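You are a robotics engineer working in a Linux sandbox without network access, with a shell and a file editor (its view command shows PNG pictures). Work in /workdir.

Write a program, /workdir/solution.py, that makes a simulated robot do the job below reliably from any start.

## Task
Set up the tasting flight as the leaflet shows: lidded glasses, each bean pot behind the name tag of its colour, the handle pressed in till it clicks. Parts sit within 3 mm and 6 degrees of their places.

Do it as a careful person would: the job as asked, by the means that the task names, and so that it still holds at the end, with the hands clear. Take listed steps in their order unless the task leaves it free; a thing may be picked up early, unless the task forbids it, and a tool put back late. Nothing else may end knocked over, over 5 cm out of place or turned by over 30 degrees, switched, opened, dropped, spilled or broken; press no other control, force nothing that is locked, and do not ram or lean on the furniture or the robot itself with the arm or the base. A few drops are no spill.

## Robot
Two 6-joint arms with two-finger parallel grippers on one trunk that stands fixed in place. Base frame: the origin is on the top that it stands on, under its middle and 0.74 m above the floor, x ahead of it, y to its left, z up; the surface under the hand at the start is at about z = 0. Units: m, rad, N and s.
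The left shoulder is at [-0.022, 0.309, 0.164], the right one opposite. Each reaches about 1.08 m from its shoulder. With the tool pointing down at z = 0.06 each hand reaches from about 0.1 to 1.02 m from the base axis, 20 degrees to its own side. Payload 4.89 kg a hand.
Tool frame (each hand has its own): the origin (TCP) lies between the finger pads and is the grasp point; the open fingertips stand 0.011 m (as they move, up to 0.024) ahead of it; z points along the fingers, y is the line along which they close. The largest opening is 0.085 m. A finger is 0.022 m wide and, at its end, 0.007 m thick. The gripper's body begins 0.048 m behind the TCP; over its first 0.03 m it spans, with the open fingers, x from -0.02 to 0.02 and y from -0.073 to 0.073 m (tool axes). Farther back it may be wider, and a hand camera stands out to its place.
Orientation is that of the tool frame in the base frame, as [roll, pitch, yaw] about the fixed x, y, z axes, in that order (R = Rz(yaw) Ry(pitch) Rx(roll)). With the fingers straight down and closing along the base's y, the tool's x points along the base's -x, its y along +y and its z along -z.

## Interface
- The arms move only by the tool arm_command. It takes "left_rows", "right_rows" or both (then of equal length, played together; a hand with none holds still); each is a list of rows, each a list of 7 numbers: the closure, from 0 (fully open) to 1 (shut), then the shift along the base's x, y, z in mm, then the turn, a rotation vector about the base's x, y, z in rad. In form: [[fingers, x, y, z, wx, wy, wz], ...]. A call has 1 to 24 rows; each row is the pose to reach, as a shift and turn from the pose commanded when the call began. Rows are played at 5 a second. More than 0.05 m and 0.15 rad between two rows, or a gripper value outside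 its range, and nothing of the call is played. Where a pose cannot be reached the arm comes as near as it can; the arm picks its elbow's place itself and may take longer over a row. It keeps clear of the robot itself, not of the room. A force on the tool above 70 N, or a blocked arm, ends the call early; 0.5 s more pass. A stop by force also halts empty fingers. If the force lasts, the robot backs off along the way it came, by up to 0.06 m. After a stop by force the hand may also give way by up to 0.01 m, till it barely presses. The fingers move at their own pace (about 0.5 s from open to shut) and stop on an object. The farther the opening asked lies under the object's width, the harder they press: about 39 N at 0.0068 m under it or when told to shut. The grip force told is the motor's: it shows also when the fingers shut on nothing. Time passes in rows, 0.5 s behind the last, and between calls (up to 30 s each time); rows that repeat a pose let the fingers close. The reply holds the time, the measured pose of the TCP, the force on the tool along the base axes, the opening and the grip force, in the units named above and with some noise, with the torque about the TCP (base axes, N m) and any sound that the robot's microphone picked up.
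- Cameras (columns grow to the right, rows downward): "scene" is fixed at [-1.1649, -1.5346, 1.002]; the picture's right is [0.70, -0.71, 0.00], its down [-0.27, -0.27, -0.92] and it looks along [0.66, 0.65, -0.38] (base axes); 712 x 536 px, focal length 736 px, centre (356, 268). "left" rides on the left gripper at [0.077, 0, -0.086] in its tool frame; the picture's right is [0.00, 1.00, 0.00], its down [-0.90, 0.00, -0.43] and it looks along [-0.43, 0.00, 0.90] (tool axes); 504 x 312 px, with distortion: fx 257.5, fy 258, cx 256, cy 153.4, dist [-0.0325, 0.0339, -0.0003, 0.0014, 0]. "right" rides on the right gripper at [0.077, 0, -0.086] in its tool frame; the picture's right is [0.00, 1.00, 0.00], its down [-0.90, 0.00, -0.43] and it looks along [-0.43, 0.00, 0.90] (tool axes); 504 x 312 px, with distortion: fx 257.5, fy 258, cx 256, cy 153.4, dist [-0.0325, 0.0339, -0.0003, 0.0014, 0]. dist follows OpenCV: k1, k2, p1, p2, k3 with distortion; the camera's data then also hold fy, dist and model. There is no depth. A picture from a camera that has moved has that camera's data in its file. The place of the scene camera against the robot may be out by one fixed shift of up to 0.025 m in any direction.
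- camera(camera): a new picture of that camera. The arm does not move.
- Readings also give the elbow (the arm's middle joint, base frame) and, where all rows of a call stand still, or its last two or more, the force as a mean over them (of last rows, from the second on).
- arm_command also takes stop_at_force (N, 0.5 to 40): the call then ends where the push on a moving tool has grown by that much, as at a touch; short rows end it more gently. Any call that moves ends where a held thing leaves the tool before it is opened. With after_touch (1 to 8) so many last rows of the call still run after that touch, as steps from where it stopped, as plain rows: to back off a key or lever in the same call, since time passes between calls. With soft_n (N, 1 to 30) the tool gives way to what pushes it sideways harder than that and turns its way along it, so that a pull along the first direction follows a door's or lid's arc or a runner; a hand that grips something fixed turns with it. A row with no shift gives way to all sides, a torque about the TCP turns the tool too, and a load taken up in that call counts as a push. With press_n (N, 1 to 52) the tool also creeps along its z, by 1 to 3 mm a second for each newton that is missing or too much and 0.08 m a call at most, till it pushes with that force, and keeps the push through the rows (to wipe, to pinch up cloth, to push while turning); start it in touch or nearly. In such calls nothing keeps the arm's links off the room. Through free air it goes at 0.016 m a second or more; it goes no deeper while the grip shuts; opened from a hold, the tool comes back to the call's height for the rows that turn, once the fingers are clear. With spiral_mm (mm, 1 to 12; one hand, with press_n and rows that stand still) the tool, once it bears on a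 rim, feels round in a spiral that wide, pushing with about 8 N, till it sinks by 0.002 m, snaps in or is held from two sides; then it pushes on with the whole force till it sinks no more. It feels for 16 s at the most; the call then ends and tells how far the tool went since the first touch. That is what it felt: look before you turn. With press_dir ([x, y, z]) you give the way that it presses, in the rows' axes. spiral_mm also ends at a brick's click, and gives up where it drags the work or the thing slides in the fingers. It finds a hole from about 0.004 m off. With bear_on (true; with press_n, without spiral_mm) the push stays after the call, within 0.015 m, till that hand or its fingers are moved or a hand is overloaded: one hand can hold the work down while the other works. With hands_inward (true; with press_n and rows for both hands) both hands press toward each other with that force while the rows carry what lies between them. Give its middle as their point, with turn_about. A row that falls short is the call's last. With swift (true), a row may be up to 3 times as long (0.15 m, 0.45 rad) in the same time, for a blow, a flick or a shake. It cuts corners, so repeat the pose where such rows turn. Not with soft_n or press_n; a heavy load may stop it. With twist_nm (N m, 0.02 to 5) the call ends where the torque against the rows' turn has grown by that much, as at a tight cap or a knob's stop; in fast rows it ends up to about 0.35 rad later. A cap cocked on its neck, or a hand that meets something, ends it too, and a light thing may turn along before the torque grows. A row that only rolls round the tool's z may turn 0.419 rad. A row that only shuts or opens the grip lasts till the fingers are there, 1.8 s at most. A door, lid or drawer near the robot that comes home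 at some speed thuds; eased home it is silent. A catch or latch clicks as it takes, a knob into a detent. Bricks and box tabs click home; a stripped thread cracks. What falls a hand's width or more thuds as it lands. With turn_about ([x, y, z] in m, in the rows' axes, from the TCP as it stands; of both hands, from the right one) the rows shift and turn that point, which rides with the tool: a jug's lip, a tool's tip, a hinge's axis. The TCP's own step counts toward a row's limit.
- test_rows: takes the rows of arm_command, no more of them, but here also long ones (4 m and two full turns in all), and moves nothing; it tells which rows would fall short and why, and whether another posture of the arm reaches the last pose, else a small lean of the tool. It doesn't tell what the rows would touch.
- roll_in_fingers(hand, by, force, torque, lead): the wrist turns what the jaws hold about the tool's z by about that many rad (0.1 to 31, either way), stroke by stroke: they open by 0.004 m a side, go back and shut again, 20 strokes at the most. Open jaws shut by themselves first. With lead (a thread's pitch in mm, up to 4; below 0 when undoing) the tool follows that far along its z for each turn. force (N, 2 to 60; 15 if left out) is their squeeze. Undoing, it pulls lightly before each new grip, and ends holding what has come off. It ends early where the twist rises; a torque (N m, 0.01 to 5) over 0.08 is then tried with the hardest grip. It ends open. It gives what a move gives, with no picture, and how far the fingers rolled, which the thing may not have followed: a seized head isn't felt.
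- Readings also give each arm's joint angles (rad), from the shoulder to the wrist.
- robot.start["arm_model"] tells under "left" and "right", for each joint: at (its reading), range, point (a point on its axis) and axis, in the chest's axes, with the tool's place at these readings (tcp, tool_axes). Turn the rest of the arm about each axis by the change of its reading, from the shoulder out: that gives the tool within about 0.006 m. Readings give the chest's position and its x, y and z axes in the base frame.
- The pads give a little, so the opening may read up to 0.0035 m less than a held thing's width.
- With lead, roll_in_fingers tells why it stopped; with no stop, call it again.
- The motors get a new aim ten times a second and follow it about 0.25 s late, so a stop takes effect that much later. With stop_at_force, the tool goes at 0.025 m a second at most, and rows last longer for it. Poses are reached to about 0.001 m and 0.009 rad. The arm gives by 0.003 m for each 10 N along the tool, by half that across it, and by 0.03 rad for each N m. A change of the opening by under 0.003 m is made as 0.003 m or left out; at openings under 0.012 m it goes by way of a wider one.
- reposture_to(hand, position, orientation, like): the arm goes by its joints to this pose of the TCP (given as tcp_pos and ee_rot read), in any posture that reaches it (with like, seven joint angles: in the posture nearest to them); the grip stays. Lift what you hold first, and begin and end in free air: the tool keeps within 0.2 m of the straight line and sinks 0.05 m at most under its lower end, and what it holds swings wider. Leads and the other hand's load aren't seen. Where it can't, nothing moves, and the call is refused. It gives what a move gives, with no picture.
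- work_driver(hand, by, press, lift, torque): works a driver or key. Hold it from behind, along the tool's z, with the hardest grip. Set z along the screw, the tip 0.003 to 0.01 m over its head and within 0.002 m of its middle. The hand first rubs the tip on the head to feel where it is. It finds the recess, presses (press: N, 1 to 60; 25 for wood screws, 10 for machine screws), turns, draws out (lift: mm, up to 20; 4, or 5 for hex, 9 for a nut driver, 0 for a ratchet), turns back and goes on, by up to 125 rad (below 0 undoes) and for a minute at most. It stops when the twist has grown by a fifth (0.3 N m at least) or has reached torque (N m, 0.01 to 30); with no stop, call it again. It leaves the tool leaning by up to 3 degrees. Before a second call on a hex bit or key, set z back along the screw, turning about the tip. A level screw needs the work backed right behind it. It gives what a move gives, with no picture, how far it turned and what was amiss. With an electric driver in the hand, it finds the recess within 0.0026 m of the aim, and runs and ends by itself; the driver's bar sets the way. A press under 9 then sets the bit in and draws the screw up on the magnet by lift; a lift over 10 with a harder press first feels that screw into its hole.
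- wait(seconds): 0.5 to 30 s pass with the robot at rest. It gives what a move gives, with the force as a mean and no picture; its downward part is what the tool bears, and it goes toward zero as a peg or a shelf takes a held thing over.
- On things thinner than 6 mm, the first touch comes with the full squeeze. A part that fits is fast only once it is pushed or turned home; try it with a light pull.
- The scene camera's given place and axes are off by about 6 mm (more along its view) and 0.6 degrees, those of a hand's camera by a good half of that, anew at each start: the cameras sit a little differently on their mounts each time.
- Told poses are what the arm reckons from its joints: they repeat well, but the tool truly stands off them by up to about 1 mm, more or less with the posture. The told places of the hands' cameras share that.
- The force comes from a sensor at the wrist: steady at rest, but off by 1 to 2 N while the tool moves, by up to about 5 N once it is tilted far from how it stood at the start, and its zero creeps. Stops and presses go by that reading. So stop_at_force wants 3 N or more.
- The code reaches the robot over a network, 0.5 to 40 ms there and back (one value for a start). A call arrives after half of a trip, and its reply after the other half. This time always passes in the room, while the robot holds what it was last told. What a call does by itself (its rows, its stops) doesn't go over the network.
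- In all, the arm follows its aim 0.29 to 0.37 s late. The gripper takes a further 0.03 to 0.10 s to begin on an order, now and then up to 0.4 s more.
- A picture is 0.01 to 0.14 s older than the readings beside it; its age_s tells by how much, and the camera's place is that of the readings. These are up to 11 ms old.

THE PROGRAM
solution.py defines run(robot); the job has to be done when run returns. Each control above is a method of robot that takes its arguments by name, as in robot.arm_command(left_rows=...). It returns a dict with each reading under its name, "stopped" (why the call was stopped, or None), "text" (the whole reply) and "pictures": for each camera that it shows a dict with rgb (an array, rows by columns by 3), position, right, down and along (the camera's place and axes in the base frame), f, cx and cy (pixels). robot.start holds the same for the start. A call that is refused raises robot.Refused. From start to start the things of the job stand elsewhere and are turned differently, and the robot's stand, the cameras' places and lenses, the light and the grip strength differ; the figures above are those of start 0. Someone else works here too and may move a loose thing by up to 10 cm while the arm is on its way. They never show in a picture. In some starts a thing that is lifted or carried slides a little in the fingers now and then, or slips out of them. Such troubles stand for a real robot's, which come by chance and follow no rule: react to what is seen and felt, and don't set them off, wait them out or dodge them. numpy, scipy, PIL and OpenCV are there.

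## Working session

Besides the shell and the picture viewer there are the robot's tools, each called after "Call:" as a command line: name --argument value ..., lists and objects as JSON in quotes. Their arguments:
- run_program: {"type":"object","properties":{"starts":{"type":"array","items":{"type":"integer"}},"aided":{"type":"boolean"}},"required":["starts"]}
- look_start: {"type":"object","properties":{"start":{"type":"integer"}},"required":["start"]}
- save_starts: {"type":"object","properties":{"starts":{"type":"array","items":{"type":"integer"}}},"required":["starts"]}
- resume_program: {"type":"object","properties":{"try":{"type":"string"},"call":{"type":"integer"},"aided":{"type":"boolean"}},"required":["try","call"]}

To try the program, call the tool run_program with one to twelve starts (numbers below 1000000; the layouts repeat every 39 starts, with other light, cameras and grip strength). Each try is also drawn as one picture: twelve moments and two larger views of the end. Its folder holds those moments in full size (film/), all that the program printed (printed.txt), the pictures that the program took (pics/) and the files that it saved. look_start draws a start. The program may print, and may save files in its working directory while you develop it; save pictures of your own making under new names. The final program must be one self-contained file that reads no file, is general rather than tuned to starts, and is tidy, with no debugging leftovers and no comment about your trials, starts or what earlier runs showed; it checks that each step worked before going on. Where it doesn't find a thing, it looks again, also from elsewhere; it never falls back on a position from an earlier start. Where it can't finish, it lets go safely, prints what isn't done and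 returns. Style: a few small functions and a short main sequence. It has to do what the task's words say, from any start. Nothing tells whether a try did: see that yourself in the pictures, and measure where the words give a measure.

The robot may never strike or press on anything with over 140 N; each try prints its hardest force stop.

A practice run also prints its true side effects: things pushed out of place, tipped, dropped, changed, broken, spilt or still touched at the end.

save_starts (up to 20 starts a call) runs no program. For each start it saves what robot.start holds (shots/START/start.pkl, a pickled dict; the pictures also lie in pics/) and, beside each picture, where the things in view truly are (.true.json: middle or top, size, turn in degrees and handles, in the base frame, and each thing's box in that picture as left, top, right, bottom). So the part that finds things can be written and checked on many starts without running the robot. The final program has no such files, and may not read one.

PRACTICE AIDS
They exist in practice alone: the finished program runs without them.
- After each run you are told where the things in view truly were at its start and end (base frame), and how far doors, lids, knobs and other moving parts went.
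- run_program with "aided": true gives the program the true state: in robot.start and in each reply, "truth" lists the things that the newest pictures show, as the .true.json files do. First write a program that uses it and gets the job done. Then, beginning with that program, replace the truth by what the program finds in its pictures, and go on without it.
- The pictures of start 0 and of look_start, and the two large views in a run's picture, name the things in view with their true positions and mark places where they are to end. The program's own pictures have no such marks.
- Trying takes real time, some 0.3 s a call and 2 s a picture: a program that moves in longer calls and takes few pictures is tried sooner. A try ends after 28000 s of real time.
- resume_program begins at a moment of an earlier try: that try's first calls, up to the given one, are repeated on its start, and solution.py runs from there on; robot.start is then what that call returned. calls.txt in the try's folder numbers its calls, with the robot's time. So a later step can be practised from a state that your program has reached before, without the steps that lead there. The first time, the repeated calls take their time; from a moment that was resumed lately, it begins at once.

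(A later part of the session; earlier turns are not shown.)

View /workdir/v/a.png

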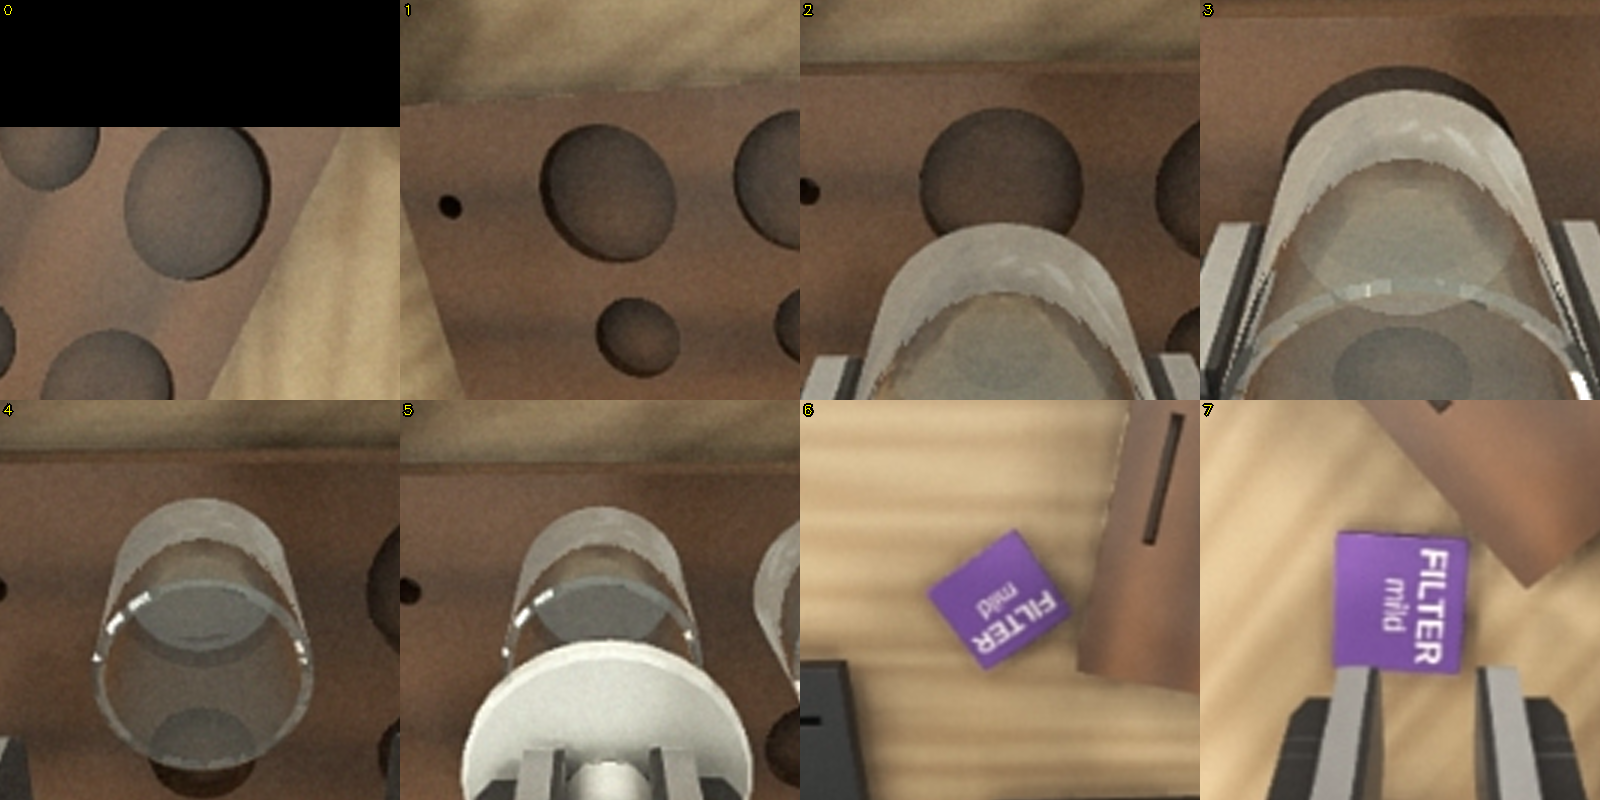

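```bash
cd /workdir && wc -l src/* && cat src/a_geo.py src/b_parts.py src/c_body.py
```

```text
   70 src/a_geo.py
  103 src/b_parts.py
  101 src/c_body.py
  205 src/d_see.py
  219 src/e_move.py
  495 src/f_job.py
   33 src/z_dev.py
 1226 total
"""Sets up the tasting flight: glasses, lids, bean pots, name tags and handle, in the leaflet's order."""
import itertools
from contextlib import suppress
from dataclasses import dataclass
from functools import cached_property

import cv2
import numpy as np
from numpy import pi
from numpy.linalg import inv, norm
from scipy.spatial import ConvexHull
from scipy.spatial.transform import Rotation

# ---------------------------------------------------------------- geometry


def frame(position=(0, 0, 0), turn=(0, 0, 0)):
    """A 4x4 transform from a position and a rotation vector."""
    pose = np.eye(4)
    pose[:3, :3], pose[:3, 3] = Rotation.from_rotvec(turn).as_matrix(), position
    return pose


def flat(x, y, z=0.0, yaw=0.0):
    return frame((x, y, z), (0, 0, yaw))


def apply(pose, points):
    return np.asarray(points) @ pose[:3, :3].T + pose[:3, 3]


def raised(pose, height):
    return flat(0, 0, height) @ pose


def turn_between(first, second):
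    """The rotation vector, in the base's axes, that turns the first pose into the second."""
    return Rotation.from_matrix(second[:3, :3] @ first[:3, :3].T).as_rotvec()


def yaw_of(pose):
    return np.arctan2(pose[1, 0], pose[0, 0])


def upright(pose):
    return pose[2, 2] > 0.9


def offset(first, second):
    """The level distance between two poses."""
    return norm((first - second)[:2, 3])


def wrap(angle):
    return (angle + pi) % (2 * pi) - pi


def cylinder(diameter, low, high, x=0.0, y=0.0):
    angles = np.linspace(0, 2 * pi, 48, endpoint=False)
    return np.array([(x + diameter / 2 * np.cos(a), y + diameter / 2 * np.sin(a), z)
                     for z in {low, high} for a in angles])


def box(length, width, low, high, x=0.0, y=0.0):
    return np.array(list(itertools.product((x - length / 2, x + length / 2),
                                           (y - width / 2, y + width / 2), {low, high})))


def rod(diameter, left, right, z):
    return cylinder(diameter, left, right)[:, ::-1] + (0, 0, z)


# ---------------------------------------------------------------- the kit (m; origins at the foot's middle)

COLOURS = ("red", "orange", "purple", "green")  # the leaflet's order, left to right from the board's front
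COLUMNS = (-0.105, -0.035, 0.035, 0.105)
BOARD_TOP = 0.022
LEG, BAR = 0.163, 0.151  # how far the handle's legs are from its middle, and its bar above its feet

# How a surface differs from the table's wood: RGB weights, and how strictly the hue has to agree.
TINTS = {"dark": ((-0.6, -0.6, -0.6), 0), "clear": ((-0.71, 0, 0.71), 0), "white": ((-0.63, -0.13, 0.76), 1),
         "brass": ((0.6, 0.17, -0.77), 0), "red": ((0.81, -0.5, -0.31), 1.5), "orange": ((0.7, 0.02, -0.72), 1.5),
         "purple": ((-0.32, -0.49, 0.81), 2), "green": ((-0.59, 0.78, -0.19), 0.5)}


@dataclass(eq=False)
class Kind:
    name: str
    size: tuple  # length, width and height
    pieces: list  # convex point sets whose outlines show in a picture
    contrast: tuple  # least and most tint that it shows
    seen_at: float  # the height at which it is looked for from above
    headings: tuple = (0,)  # the yaws that it is looked for in, in degrees; one for a round thing
    hollows: tuple = ()  # pieces that lack the tint
    rest: float = 0  # the height of its foot where it waits
    holder: float = 0  # the height of the holder that it waits in
    grip: tuple = None  # its width between the fingers, their opening before, and the height of their tips
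    seat: tuple = None  # y on the board, height of the foot when seated, and how deep it goes in

    @property
    def round(self):
        return len(self.headings) == 1

    @property
    def middle(self):
        return flat(0, 0, self.size[2] / 2)

    @cached_property
    def solid(self):
        """The corners of a convex body that holds the thing."""
        length, width, height = self.size
        if self.name == "leaflet":
            return self.pieces[0]
        return cylinder(length, 0, height)[::3] if self.round else box(length, width, 0, height)

    @cached_property
    def faces(self):
        return np.unique(ConvexHull(self.solid).equations.round(5), axis=0)


RECESSES = ([cylinder(0.0488, BOARD_TOP, BOARD_TOP, x, 0.036) for x in COLUMNS]
            + [cylinder(0.0327, BOARD_TOP, BOARD_TOP, x, -0.018) for x in COLUMNS]
            + [box(0.0448, 0.0048, BOARD_TOP, BOARD_TOP, x, -0.054) for x in COLUMNS]
            + [cylinder(0.0084, BOARD_TOP, BOARD_TOP, x, 0.036) for x in (-LEG, LEG)])
BOARD = Kind("board", (0.36, 0.14, BOARD_TOP), RECESSES, (0.2, 2), BOARD_TOP, range(0, 360, 4))
LEAFLET = Kind("leaflet", (0.42, 0.193, 0.265), [np.vstack([box(0.42, 0.193, 0, 0), box(0.42, 0, 0.265, 0.265, 0, 0.038)])],
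               (0.12, 2), 0, range(-140, -40, 3))
GLASS = Kind("glass", (0.048, 0.048, 0.06), [cylinder(0.0485, 0.001, 0.06)], (0.04, 0.25), 0.005,
             grip=(0.048, 0.072, 0.022), seat=(0.036, 0.012, 0.01))
LID = Kind("lid", (0.051, 0.051, 0.027), [cylinder(0.051, 0.007, 0.011)], (0.15, 2), 0.01,
           grip=(0.016, 0.04, 0.0135), seat=(0.036, 0.065, 0.007))
POT = Kind("pot", (0.032, 0.032, 0.032), [cylinder(0.032, 0, 0.032)], (0.06, 2), 0.032,
           hollows=[cylinder(0.0275, 0.0315, 0.0315)], grip=(0.032, 0.052, 0.015), seat=(-0.018, 0.013, 0.009))
TAG = Kind("tag", (0.044, 0.004, 0.04), [box(0.044, 0.004, 0, 0.04)], (0.08, 2), 0.033, range(-180, 0, 10),
           rest=0.003, holder=0.014, grip=(0.004, 0.016, 0.021), seat=(-0.054, 0.01, 0.012))
HANDLE = Kind("handle", (0.335, 0.022, 0.162),
              [rod(0.022, -0.05, 0.05, BAR), rod(0.008, -0.14, -0.05, BAR), rod(0.008, 0.05, 0.14, BAR),
               cylinder(0.008, 0.002, 0.13, -LEG), cylinder(0.008, 0.002, 0.13, LEG)], (0.08, 2), 0.155, range(-180, 0, 3),
              rest=0.004, holder=0.02, grip=(0.022, 0.05, 0.135), seat=(0.036, 0.007, 0.015))

# A glass on its side: how it shows from above, its pose with its middle over the origin, and the layers of its tint.
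TIPPED = Kind("glass", GLASS.size, GLASS.pieces, (0.12, 0.45), 0.024)
LYING = frame((0, 0.03, 0.024), (pi / 2, 0, 0))
LAYERS = ((cylinder(0.048, 0, 0.06), 0.14), (cylinder(0.043, 0.01, 0.06), 0.15), (cylinder(0.043, 0.06, 0.06), -0.11))


@dataclass(eq=False)
class Part:
    kind: Kind
    tint: str
    column: float = 0  # x of its seat on the board
    pose: np.ndarray = None  # where it was last known to be
    lost: bool = True
    seated: bool = False

    def __str__(self):
        return f"{self.tint} {self.kind.name}" if self.tint in COLOURS else self.kind.name

    def seat(self, board_pose):
        return board_pose @ flat(self.column, *self.kind.seat[:2])

    def distance(self, points):
        """About how far points are from the thing; below zero inside it."""
        faces = self.kind.faces @ inv(self.pose)
        return (points @ faces[:, :3].T + faces[:, 3]).max(-1)

    def outlines(self, pose):
        """The pieces at a pose, less what is sunk in a holder or the board, each with the sign of its tint."""
        if not upright(pose):
            return [(apply(pose, piece), 1) for piece in self.kind.pieces]
        level = BOARD_TOP if pose[2, 3] > 0.006 else self.kind.holder
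        return [(np.maximum(apply(pose, piece), (-np.inf, -np.inf, level)), sign)
                for pieces, sign in ((self.kind.pieces, 1), (self.kind.hollows, -1)) for piece in pieces]


# ---------------------------------------------------------------- the robot's body
# A stance is [x, y, z, yaw, tilt] of the TCP: fingers down, tilted about the line along which they close.

SIDES = {"left": 1, "right": -1}
WRIST, OFFSET, SHOULDER_Z, UPPER_ARM, FOREARM = 0.2421, 0.134, 0.164, 0.425, 0.392


def tool_axes(stances):
    """The tool's x, y and z axes for each stance."""
    yaw, tilt = np.asarray(stances, float)[..., 3:4], np.asarray(stances, float)[..., 4:5]
    ahead = np.concatenate([np.cos(yaw), np.sin(yaw), 0 * yaw], -1)
    up = np.array([0, 0, 1.0])
    return np.cos(tilt) * ahead + np.sin(tilt) * up, np.cross(ahead, up), np.sin(tilt) * ahead - np.cos(tilt) * up


def tool_frame(stance):
    pose = frame(stance[:3])
    pose[:3, :3] = np.column_stack(tool_axes(stance))
    return pose


def stance_of(pose):
    return np.array([*pose[:3, 3], np.arctan2(pose[0, 1], -pose[1, 1]), np.arctan2(pose[2, 0], -pose[2, 2])])


def base_of(side):
    return np.array([0.06, 0.42 * side, SHOULDER_Z])


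def to_polar(side, stances):
    """Stances as the wrist's radius, the arm's heading, height, the hand's twist and tilt."""
    stances = np.asarray(stances, float)
    x, y, _ = (stances[..., :3] - WRIST * tool_axes(stances)[2] - base_of(side)).T
    radius = np.maximum(np.hypot(x, y), OFFSET)
    heading = np.arctan2(y, x) + side * np.arcsin(OFFSET / radius)
    return np.stack([radius, heading, stances[..., 2], wrap(stances[..., 3] - pi - heading), stances[..., 4]], -1)


def from_polar(side, polar):
    radius, heading, z, twist, tilt = np.asarray(polar, float).T
    bearing, yaw = heading - side * np.arcsin(OFFSET / radius), heading + twist + pi
    x = base_of(side)[0] + radius * np.cos(bearing) + WRIST * np.sin(tilt) * np.cos(yaw)
    y = base_of(side)[1] + radius * np.sin(bearing) + WRIST * np.sin(tilt) * np.sin(yaw)
    return np.stack([x, y, z, yaw, tilt], -1)


def fingertip(width):
    """How far the fingertips stand ahead of the TCP at an opening."""
    return np.sqrt(0.057 ** 2 - (width / 2 - 0.006) ** 2) - 0.0325


def hand_balls(width):
    """Balls [x, y, z, radius] that fill the hand, in the tool frame; the last two are the camera."""
    half, tip = width / 2, fingertip(width)
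    finger = [(x, half + 0.004, tip - back, 0.0055) for x in (-0.006, 0.006) for back in (0.0045, 0.013, 0.022)]
    finger += [(0, half + 0.007, tip - 0.032, 0.012), (0, half + 0.016, tip - 0.052, 0.019),
               (0, half / 2 + 0.036, -0.066, 0.021)]
    return np.array(finger + [(x, -y, z, r) for x, y, z, r in finger]
                    + [(0, 0, -back, 0.045) for back in (0.1, 0.14, 0.19, 0.24, 0.28)]
                    + [(0.052, 0, -0.11, 0.015), (0.082, 0, -0.098, 0.023)])


def arm_balls(side, stances):
    """Balls along the upper arm, and along the forearm and wrist, for each stance."""
    stances = np.atleast_2d(stances)
    heading, along = to_polar(side, stances)[:, 1:2], tool_axes(stances)[2]
    ahead = np.hstack([np.cos(heading), np.sin(heading), 0 * heading])
    inward = side * np.cross(ahead, [0, 0, 1])
    link = side * np.cross(inward, along)
    wrist = stances[:, :3] - WRIST * along
    knee = wrist - 0.1 * link / np.linalg.norm(link, axis=1, keepdims=True)
    shoulder = base_of(side) + OFFSET * inward
    out, up = np.sum((knee - shoulder) * ahead, 1, keepdims=True), knee[:, 2:] - SHOULDER_Z
    span = np.hypot(out, up)
    lift = np.arctan2(up, out) + np.arccos(np.clip((UPPER_ARM ** 2 + span ** 2 - FOREARM ** 2) / (2 * UPPER_ARM * span), -1, 1))
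    elbow = shoulder + UPPER_ARM * (np.cos(lift) * ahead + np.sin(lift) * [0, 0, 1])

    def chain(start, end, count, radius):
        centres = np.linspace(start, end, count, axis=1)
        return np.concatenate([centres, np.full((len(stances), count, 1), radius)], 2)

    upper = np.hstack([chain(shoulder, shoulder + 0.02 * inward, 2, 0.065), chain(shoulder, elbow, 9, 0.06)])
    fore = np.hstack([chain(elbow - 0.127 * inward, knee - 0.127 * inward, 7, 0.055),
                      chain(knee - 0.127 * inward, knee, 3, 0.05)])
    return upper, fore, span[:, 0]


def placed_balls(balls, stances):
    """Balls of the tool frame, carried to each stance."""
    stances = np.atleast_2d(stances)
    centres = stances[:, None, :3] + balls[:, :3] @ np.stack(tool_axes(stances), 1)
    return np.concatenate([centres, np.broadcast_to(balls[:, 3:], centres.shape[:2] + (1,))], 2)


BASES = np.array([(0.06, 0.42 * side, z, 0.087) for side in (1, -1) for z in (0.02, 0.07, 0.12, 0.17)])
MAST = np.array([(0, 0, 0.02, 0.052), (0, 0, 0.07, 0.036)]
                + [(x, y, 0.117, 0.014) for x in np.arange(-0.1, 0.07, 0.02) for y in (-0.012, 0.012)]
                + [(-0.2 * t, 0, 0.125 + 0.7 * t, 0.021) for t in np.linspace(0, 1, 24)])
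TRUNK = np.vstack([BASES, MAST])
```

```bash
cd /workdir && cat src/d_see.py
```

```text
# ---------------------------------------------------------------- seeing

CELL = 0.0025
GRID = np.stack(np.meshgrid(np.arange(-0.15, 0.9, CELL), np.arange(-0.75, 0.75, CELL)), -1)
SWELL = 0.3
FAR, NEAR = (9, 6, 4, 3, 2), (6, 4, 3, 2)  # how many pixels off an edge is looked for, round by round


class View:
    """One picture of a hand camera, and what the robot's balls and the known things cover in it."""

    def __init__(self, eye, picture, balls, things):
        self.eye, self.load, self.told = eye, eye.load, np.eye(4)
        self.told[:3] = np.column_stack([picture[key] for key in ("right", "down", "along", "position")])
        self.focal = np.array([picture["f"], picture.get("fy", picture["f"])])
        self.centre = np.array([picture["cx"], picture["cy"]])
        self.dist = picture.get("dist", np.zeros(5))
        self.rgb = cv2.GaussianBlur(picture["rgb"].astype(np.float32), (0, 0), 0.7)
        height, width = self.rgb.shape[:2]
        rays = (np.dstack(np.meshgrid(np.arange(1, width, 3), np.arange(1, height, 3))) - self.centre) / self.focal
        rays = np.pad(rays, ((0, 0), (0, 0), (0, 1)), constant_values=1)
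        centres = apply(self.inverse(), balls[:, :3])
        depth = rays / norm(rays, axis=2, keepdims=True) @ centres.T
        covered = (depth > 0) & (np.sum(centres ** 2, 1) - depth ** 2 < (balls[:, 3] + 0.004) ** 2)
        self.free = cv2.resize(np.float32(~covered.any(2)), (width, height))
        self.things = [(piece[:, 2].max(), thing, cv2.convexHull(np.int32(self.pixels(apply(self.inverse(), piece)))))
                       for thing in things for piece, _ in thing.outlines(thing.pose)]

    def inverse(self):
        return inv(self.told @ self.eye.mount)

    def pixels(self, points):
        """Where points given in the camera's frame fall in the picture."""
        depth = np.maximum(points[..., 2], 1e-3)
        x, y = points[..., 0] / depth, points[..., 1] / depth
        k1, k2, p1, p2, k3 = self.dist
        square = np.minimum(x * x + y * y, 2)
        gain = 1 + square * (k1 + square * (k2 + square * k3)) + 2 * (p1 * y + p2 * x).clip(-0.1, 0.1)
        return (np.stack([x * gain + p2 * square, y * gain + p1 * square], -1) * self.focal + self.centre).clip(-2000, 2500)

    def layer(self, tint):
        """How strongly each pixel shows a tint; the table's wood gives zero."""
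        weights, strictness = TINTS[tint]
        change = self.rgb / self.eye.wood - 1
        return np.float32(change @ weights - strictness * np.abs(change @ np.cross(weights, [0.577] * 3)))

    def cover(self, part):
        """For each pixel, the height under which other things may hide a part."""
        cover = np.zeros_like(self.free)
        for top, thing, hull in sorted(self.things, key=lambda entry: entry[0]):
            if thing is not part:
                cv2.polylines(cv2.fillConvexPoly(cover, hull, top), [hull], True, top, 5)
        between_pads = part is self.load and part.kind is not LID
        return np.where((self.free > 0.99) | between_pads, cover, np.float32(9))


def sample(image, pixels, outside=0):
    return cv2.remap(image, np.float32(pixels), None, cv2.INTER_LINEAR, borderValue=outside)


def outline(view, pieces, cover, to_camera):
    """Points of the pieces that lie on their visible outlines, the outward normals in the picture, and the visible share."""
    points, normals = [], []
    for piece, sign in pieces:
        corners = view.pixels(apply(to_camera, piece))
        ring = cv2.convexHull(np.float32(corners), returnPoints=False)[:, 0]
        ring = np.append(ring, ring[0])
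        sides = np.diff(corners[ring], axis=0)
        run = np.append(0, np.cumsum(norm(sides, axis=1) + 1e-9))
        marks = np.arange(0, run[-1], 2.5)
        points.append(np.column_stack([np.interp(marks, run, column) for column in piece[ring].T]))
        normals.append((sides / np.diff(run)[:, None])[np.searchsorted(run, marks, "right") - 1, ::-1] * (sign, -sign))
    points, normals = np.vstack(points)[:30000], np.vstack(normals)[:30000]
    shown = sample(cover, view.pixels(apply(to_camera, points))[None], 9)[0] < points[:, 2] + 0.003
    return points[shown], normals[shown], shown.mean()


def find_edges(layer, start, normals, reach, part):
    """For each outline pixel, the nearby place where the part's tint falls off outward, and how well that shows."""
    least, most = part.kind.contrast if part.lost else (part.kind.contrast[0], np.inf)
    steps = np.arange(-reach - 1.5, reach + 1.6, 0.5)
    profile = sample(layer, start[:, None] + steps[:, None] * normals[:, None])
    fall, steps = profile[:, :-4] - profile[:, 4:], steps[2:-2]
    best = 1 + np.argmax((np.minimum(fall, 3 * least + 0.1 * fall) * (1 - 0.5 * (steps / reach) ** 2))[:, 1:-1], 1)
    before, peak, after = (fall[np.arange(len(best)), best + k] for k in (-1, 0, 1))
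    shift = steps[best] + 0.25 * ((before - after) / np.minimum(before - 2 * peak + after, -1e-6)).clip(-2, 2)
    level = np.median(profile[:, :len(steps) // 2 + 2].max(1))
    return start + shift[:, None] * normals, (peak / least * 2).clip(0, 1) * (least / 2 < level < most)


def adjust(views, members, to_camera, priors, reaches):
    """Fits to_camera(values, view), which moves the members (part, outlines) as one, to their edges.

    Gives the values and the share of the outlines that the pictures bear out. One more value is fitted along
    with them: by how many pixels blur and shade make the edges look drawn in.
    """
    values, stiffness = np.zeros(len(priors) + 1), np.diag(np.append(priors, SWELL) ** -2.0)
    cases = [(view, part, pieces, view.cover(part), view.layer(part.tint)) for view in views for part, pieces in members]
    for reach in reaches:
        found, weights, enough = [], [], 0
        for view, part, pieces, cover, layer in cases:
            points, normals, share = outline(view, pieces, cover, to_camera(values[:-1], view))
            shown = max(share / 0.6, len(points) / (150 if part.lost else 70))
            if shown > 0.15:
                start = view.pixels(apply(to_camera(values[:-1], view), points)) - values[-1] * normals
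                aims, weight = find_edges(layer, start, normals, reach, part)
                found, weights, enough = found + [(view, points, normals, aims)], np.append(weights, weight), enough + shown
        if not found:
            return values[:-1], 0.0

        def misses(values):
            return np.concatenate([np.sum((view.pixels(apply(to_camera(values[:-1], view), points)) - aims) * normals, 1)
                                   for view, points, normals, aims in found]) - values[-1]

        miss, step = misses(values), np.zeros(len(values))
        slopes = np.column_stack([(misses(values + 1e-6 * unit) - miss) / 1e-6 for unit in np.eye(len(values))])
        for scale in (reach, reach / 2, reach / 4, reach / 4):
            pull = slopes.T * weights ** 2 / (1 + ((miss + slopes @ step) / scale) ** 2) ** 2
            step = -np.linalg.solve(pull @ slopes + stiffness, pull @ miss + stiffness @ values)
        values = values + step
    return values[:-1], np.mean(weights * np.exp(-(miss + slopes @ step) ** 2 / 2)) * min(1, enough)


def locate(views, part, guess, reaches=FAR, riders=(), pivot=None, priors=None, pieces=slice(None)):
    """Moves a part, with any riders on their seats, till its pieces fit the views. Gives its pose and a score.

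    The priors tell how far it may shift along and turn about each of the pivot's axes; unless given, it stays on its level.
    """
    priors = np.array(priors or (0.02, 0.02, 0, 0, 0, 0 if part.kind.round and upright(guess) else 0.5))
    pivot = flat(*apply(guess, part.kind.solid).mean(0)) if pivot is None else pivot
    inverses, back, units = {view: view.inverse() for view in views}, inv(pivot), np.eye(6)[priors > 0]

    def motion(values):
        return pivot @ frame(*np.split(values @ units, 2)) @ back

    members = [(part, part.outlines(guess)[pieces])] + [(rider, rider.outlines(rider.seat(guess))) for rider in riders]
    values, score = adjust(views, members, lambda values, view: inverses[view] @ motion(values), priors[priors > 0], reaches)
    return motion(values) @ guess, score


def painted(pieces, cell, half):
    """The sum of the pieces' weights over a square of cells about the origin, seen from above."""
    blank = np.zeros((2 * half + 1,) * 2, np.float32)
    return sum(cv2.fillConvexPoly(blank.copy(), cv2.convexHull(np.int32(16 * (piece[:, :2] / cell + half))), weight, shift=4)
               for piece, weight in pieces)


def guesses(views, part):
    """The likeliest poses of a part, from matching its footprint with the views seen from above."""
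    kind = part.kind
    plane = np.dstack([GRID, np.full(GRID.shape[:2], kind.seen_at)])
    total, seen = 0, 1e-3
    for view in views:
        pixels = view.pixels(apply(view.inverse(), plane))
        weight = sample(view.free, pixels) / norm(plane - view.told[:3, 3], axis=2) ** 4
        total, seen = total + weight * sample(view.layer(part.tint), pixels), seen + weight
    least, most = kind.contrast
    above = np.float32(total / seen)
    above = above.clip(-least, min(8 * least, 0.6 * most)) * (cv2.dilate(cv2.blur(above, (9, 9)), np.ones((9, 9))) < 1.2 * most)
    half = int(kind.size[0] * 0.6 / CELL) + 8
    yaws, answers = np.radians(kind.headings), []
    for yaw in yaws:
        footprint = painted(part.outlines(flat(0, 0, 0, yaw)), CELL, half)
        kernel = cv2.GaussianBlur(footprint, (0, 0), 1) - cv2.GaussianBlur(footprint, (0, 0), 4)
        answers.append(cv2.filter2D(above, -1, kernel) / np.sum(kernel * footprint))
    best, turn = np.max(answers, 0), np.argmax(answers, 0)
    peaks = np.argwhere((best == cv2.dilate(best, np.ones((min(half // 2 + 3, 21),) * 2))) & (best > least / 3))
    return [flat(*GRID[i, j], kind.rest, yaws[turn[i, j]]) for i, j in sorted(peaks, key=lambda at: -best[tuple(at)])]


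def match_tipped(views, glass, spot):
    """Fits a glass on its side near a spot to the tint in the views; its thick foot is pale. Gives its pose and a score."""
    middle, steps = raised(spot, LYING[2, 3]), np.arange(-50, 51) / 1000
    patch = apply(middle, np.dstack([*np.meshgrid(steps, steps), np.zeros((101, 101))]))
    postures = [flat(0, 0, 0, yaw) @ LYING for yaw in np.radians(range(0, 360, 5))]
    likeness, seen = np.zeros((len(postures), 41, 41)), 0
    for view in views:
        pixels, eye = view.pixels(apply(view.inverse(), patch)), apply(inv(middle), view.told[:3, 3])
        free = np.float32(sample(view.cover(glass), pixels, 9) == 0)
        tint, share = sample(view.layer(glass.tint), pixels).clip(0, 0.33), free[20:-20, 20:-20].mean() ** 2
        for index, posture in enumerate(postures if share > 0.2 else ()):
            rays = [(apply(raised(posture, -LYING[2, 3]), piece) - eye, weight) for piece, weight in LAYERS]
            model = cv2.blur(painted([(eye - ray * eye[2] / ray[:, 2:], weight) for ray, weight in rays], 0.001, 70), (5, 5))
            likeness[index] += share * np.nan_to_num(cv2.matchTemplate(model, tint, cv2.TM_CCOEFF_NORMED, mask=free)).clip(0, 1)
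        seen += share * (share > 0.2)
    index, row, column = np.unravel_index(likeness.argmax(), likeness.shape)
    note("tipped", (likeness.max() / max(seen, 0.6)) ** 4, (likeness[(index + 33 + np.arange(7)) % 72].max() / max(seen, 0.6)) ** 4, index * 5, seen, apply(spot, (steps[70 - column], steps[70 - row], 0)))
    return spot @ flat(steps[70 - column], steps[70 - row]) @ postures[index], (likeness.max() / max(seen, 0.6)) ** 4


def calibrate(views, board):
    """Finds how one camera sits on its hand, and with it the board, from views with the hand turned."""
    eye, back = views[0].eye, inv(board.pose)
    inverses = {view: view.inverse() for view in views}

    def to_camera(values, view):
        return frame(values[3:6], values[6:]) @ inverses[view] @ board.pose @ flat(*values[:2], 0, values[2]) @ back

    priors = [0.02, 0.02, 0.1] + [0.005] * 3 + [0.01] * 3
    values, score = adjust(views, [(board, board.outlines(board.pose))], to_camera, priors, (12, *FAR, 2))
    eye.mount = eye.mount @ inv(frame(values[3:6], values[6:]))
    board.pose = board.pose @ flat(*values[:2], 0, values[2])
    return score
```

```bash
cd /workdir && cat src/e_move.py
```

```text
# ---------------------------------------------------------------- moving

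FULL_OPENING, NARROW = 0.085, 0.02
SELF_GAP, PASSING_GAP, WORKING_GAP = 0.014, 0.025, 0.002
DOWN = [0, 0, -1]
HOME = 0.0014  # a load that comes to bear higher than this above its seat has caught on something


class Trouble(Exception):
    """A step did not go as planned."""


class Cell:
    """The robot, its latest readings and what is known of the things on the table."""

    def __init__(self, robot):
        self.robot, self.readings, self.clicked = robot, robot.start, False
        self.hands = [Hand(self, name) for name in SIDES]
        self.board, self.leaflet = Part(BOARD, "dark"), Part(LEAFLET, "white")
        self.kit = ([Part(GLASS, "clear", x) for x in COLUMNS] + [Part(LID, "white", x) for x in COLUMNS]
                    + [Part(kind, colour, x) for kind in (POT, TAG) for colour, x in zip(COLOURS, COLUMNS)]
                    + [Part(HANDLE, "brass")])

    @property
    def known(self):
        return [part for part in (self.board, self.leaflet, *self.kit) if not part.lost]

    @property
    def seated(self):
        return [part for part in self.kit if part.seated]

    @property
    def ready(self):
        """The hands that are free to move, the one that is over the table first."""
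        free = [hand for hand in self.hands if not (hand.parked and any(hand.barred_by(part, part.pose) for part in self.seated))]
        return sorted(free, key=lambda hand: hand.parked)

    @property
    def holder(self):
        return next((hand for hand in self.hands if hand.load), None)


class Hand:
    def __init__(self, cell, name):
        self.cell, self.name, self.side = cell, name, SIDES[name]
        self.mount, self.wood = np.eye(4), None  # the camera's true place against its told one; the table's colour
        self.opening = FULL_OPENING  # as asked
        self.load, self.grip, self.source = None, None, None  # the held part, its pose in the tool frame and before
        self.failed = []  # stances that it could not get to or see from

    @property
    def other(self):
        return self.cell.hands[self.side > 0]

    @property
    def width(self):
        return min(self.cell.readings[f"{self.name}_grip_width"], FULL_OPENING)

    @property
    def pose(self):
        turn = Rotation.from_euler("xyz", self.cell.readings[f"{self.name}_ee_rot"]).as_rotvec()
        return frame(self.cell.readings[f"{self.name}_tcp_pos"], turn)

    @property
    def force(self):
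        return np.array(self.cell.readings[f"{self.name}_ft_force"])

    @property
    def stance(self):
        return stance_of(self.pose)

    @property
    def parked(self):
        return self.side * to_polar(self.side, self.stance)[1] > PARKING[1] - 0.1

    def barred_by(self, part, pose):
        """Whether a part at this pose stands in the sweep of the arm's shoulder."""
        ridge = [(x * (part.kind is HANDLE), 0, part.kind.size[2]) for x in np.linspace(-LEG, LEG, 15)]
        x, y, z = (apply(pose, ridge) - base_of(self.side)).T
        return np.hypot(np.maximum(np.hypot(x, y) - 0.145, 0), z).min() < 0.09

    def rows(self, poses):
        start = self.pose
        rows = [[1 - self.opening / FULL_OPENING, *1000 * (pose - start)[:3, 3], *turn_between(start, pose)] for pose in poses]
        return {f"{self.name}_rows": np.array(rows).tolist()}

    def reaches(self, poses):
        return "fall short" not in self.cell.robot.test_rows(**self.rows(poses))["text"]

    def play(self, poses, **options):
        """Goes through the poses, minding the load. Gives the reason if the robot stops early."""
        cell, load, width = self.cell, self.load, self.width
        try:
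            cell.readings = cell.robot.arm_command(**self.rows(poses), **options)
        except cell.robot.Refused as refusal:
            raise Trouble(f"a move of the {self.name} hand was refused: {refusal}")
        cell.clicked |= any(sound in str(cell.readings.get("heard")) for sound in ("snap", "click"))
        if load:
            load.pose = self.pose @ self.grip
            if self.width < min(0.5 * width, 0.004) or "left the tool" in str(cell.readings["stopped"]):
                self.load, load.lost = None, True
                raise Trouble(f"the {load} slipped out of the fingers")
        return cell.readings["stopped"]

    def follow(self, poses, **options):
        """Goes through the poses and insists on reaching the last one."""
        for first in range(0, len(poses), 22):
            stretch = poses[first:first + 22] + poses[-1:] * (first + 22 >= len(poses))
            hitch = self.play(stretch, **options) if self.reaches(stretch) else "the way is out of reach"
            if hitch or norm((self.pose - stretch[-1])[:3, 3]) > 0.005:
                self.failed.append(stance_of(poses[-1]))
                raise Trouble(f"the {self.name} hand did not arrive: {hitch or 'it is held up'}")

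    def line(self, goal, step=0.03):
        start = self.pose
        shift, turn = (goal - start)[:3, 3], turn_between(start, goal)
        count = int(max(norm(shift), 0.3 * norm(turn)) / step) + 1
        return [frame(start[:3, 3] + share * shift, share * turn) @ frame(-start[:3, 3]) @ start
                for share in np.arange(1, count + 1) / count]

    def rise(self, height, **options):
        """Goes straight up, or a little aslant where the robot's body is in the way."""
        drifts = itertools.product((0, 0.2 * height, -0.2 * height), repeat=2)
        ways = [self.line(flat(x, y, height) @ self.pose, 0.02) for x, y in drifts]
        return self.play(next(filter(self.reaches, ways), ways[0]), **options)

    def feel_down(self, goal):
        """Goes over a pose and straight down till something bears the tool. Gives how far above the pose that is."""
        top = (self.pose - goal)[2, 3]
        poses = [raised(goal, height) for height in (top, top, *np.arange(top, -0.012, -0.002))]
        if not any(self.play(poses[first:first + 24], stop_at_force=5) for first in range(0, len(poses), 24)):
            raise Trouble(f"the {self.name} hand met nothing on its way down")
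        return (self.pose - goal)[2, 3]

    def sink(self, goal, force):
        """Goes over a pose while pushing down, till the tool sinks no more. Gives how far above the pose that is."""
        height, before = (self.pose - goal)[2, 3], np.inf
        while HOME < height < before - 0.001:
            self.play(self.line(raised(goal, height), 0.0012) + [raised(goal, height)] * 2, press_n=force, press_dir=DOWN)
            height, before = (self.pose - goal)[2, 3], height
        return height

    def set_fingers(self, opening):
        self.opening = opening
        self.play([self.pose] * 4)

    def balls(self, stances=None):
        """The balls of the hand with its load, of the upper arm and of the forearm."""
        stances = self.stance if stances is None else stances
        return (placed_balls(hand_balls(self.width), stances), *arm_balls(self.side, stances)[:2])

    def look(self):
        picture = self.cell.robot.camera(camera=self.name)["pictures"][self.name]
        fingers, *arm = (group[0] for group in self.balls())
        balls = np.vstack([TRUNK, fingers[:-7], *arm, *(group[0] for group in self.other.balls())])
        return View(self, picture, balls, [part for part in self.cell.known if part.kind.grip])


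PARKING = np.array([0.58, 2.1, 0.33, 0, 0])  # the left arm's, as to_polar gives it


def parking(side):
    return from_polar(side, PARKING * (1, side, 1, 1, 1))


def ball_gap(first, second):
    """The least gap between two sets of balls, for each stance."""
    offsets = first[..., :, None, :3] - second[..., None, :, :3]
    return (norm(offsets, axis=-1) - first[..., :, None, 3] - second[..., None, :, 3]).min((-1, -2))


def gaps(hand, stances, width, part=None, carried=False, other_at=None):
    """For each stance: the margin to the robot's own limits, and the gap to the table and each thing but the part."""
    own = hand_balls(width)
    if carried:
        own = np.vstack([own, np.pad(apply(hand.grip, part.kind.solid), ((0, 0), (0, 1)))])
    tool, (upper, fore, span) = placed_balls(own, stances), arm_balls(hand.side, stances)
    other = np.vstack([group[0] for group in hand.other.balls(other_at)])
    polar = to_polar(hand.side, stances)
    margin = np.min([ball_gap(tool, np.vstack([TRUNK, other])) - SELF_GAP, ball_gap(tool, upper) - SELF_GAP,
                     ball_gap(np.hstack([upper[:, 3:], fore]), np.vstack([MAST, other])) - SELF_GAP,
                     span - 0.162, 0.79 - span, polar[:, 0] - 0.18, 0.1 * (2.95 - np.abs(polar[:, 3]))], 0)
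    balls = np.hstack([tool, fore])
    room = [balls[..., 2]] + [thing.distance(balls[..., :3]) for thing in hand.cell.known if thing is not part]
    return margin, (np.array(room) - balls[..., 3]).min(2).T


def sweep(side, corners, pace):
    """Stances from corner to corner, the arm swinging about its base; pace is a share of the longest step."""
    stances = []
    for first, second in zip(corners, corners[1:]):
        fine = from_polar(side, np.linspace(first, second, 60))
        steps = np.diff(fine, axis=0)
        effort = np.append(0, np.cumsum(np.maximum(norm(steps[:, :3], axis=1) / 0.045, norm(steps[:, 3:], axis=1) / 0.13)))
        marks = np.linspace(0, effort[-1], int(effort[-1] / pace) + 2)
        stances += list(np.column_stack([np.interp(marks, effort, column) for column in fine.T])) * int(effort[-1] > 0.01)
    return np.array(stances or [from_polar(side, corners[-1])])


def travel(hand, goal, radii=(None, 0.3, 0.42), lowest=0.0):
    """Takes the hand to a stance: up, across at the lowest height that is clear, and down."""
    start, end = to_polar(hand.side, hand.stance), to_polar(hand.side, goal)
    for height, radius in itertools.product(np.arange(max(min(start[2], end[2]), lowest), 0.5, 0.02), radii):
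        corners = np.array([start, start, end, end])
        corners[:, 2], corners[1:3, 0] = np.maximum(corners[:, 2], height), radius or corners[1:3, 0]
        stances = sweep(hand.side, corners, 0.5)
        margin, room = gaps(hand, stances, max(hand.width, hand.opening or 0), hand.load, hand.load is not None)
        if margin.min() > min(margin[0], margin[-1].clip(0), 0.003) - 0.003 and room.min() > PASSING_GAP:
            first, *rest = map(tool_frame, sweep(hand.side, [*corners, end], 1))
            return hand.follow(hand.line(first) + rest)
    raise Trouble(f"no clear way for the {hand.name} hand")


def park(hand):
    """Draws the arm in and swings it back, out of the other's way."""
    if not hand.parked:
        travel(hand, parking(hand.side), (0.3, 0.27, 0.33), 0.3)
```

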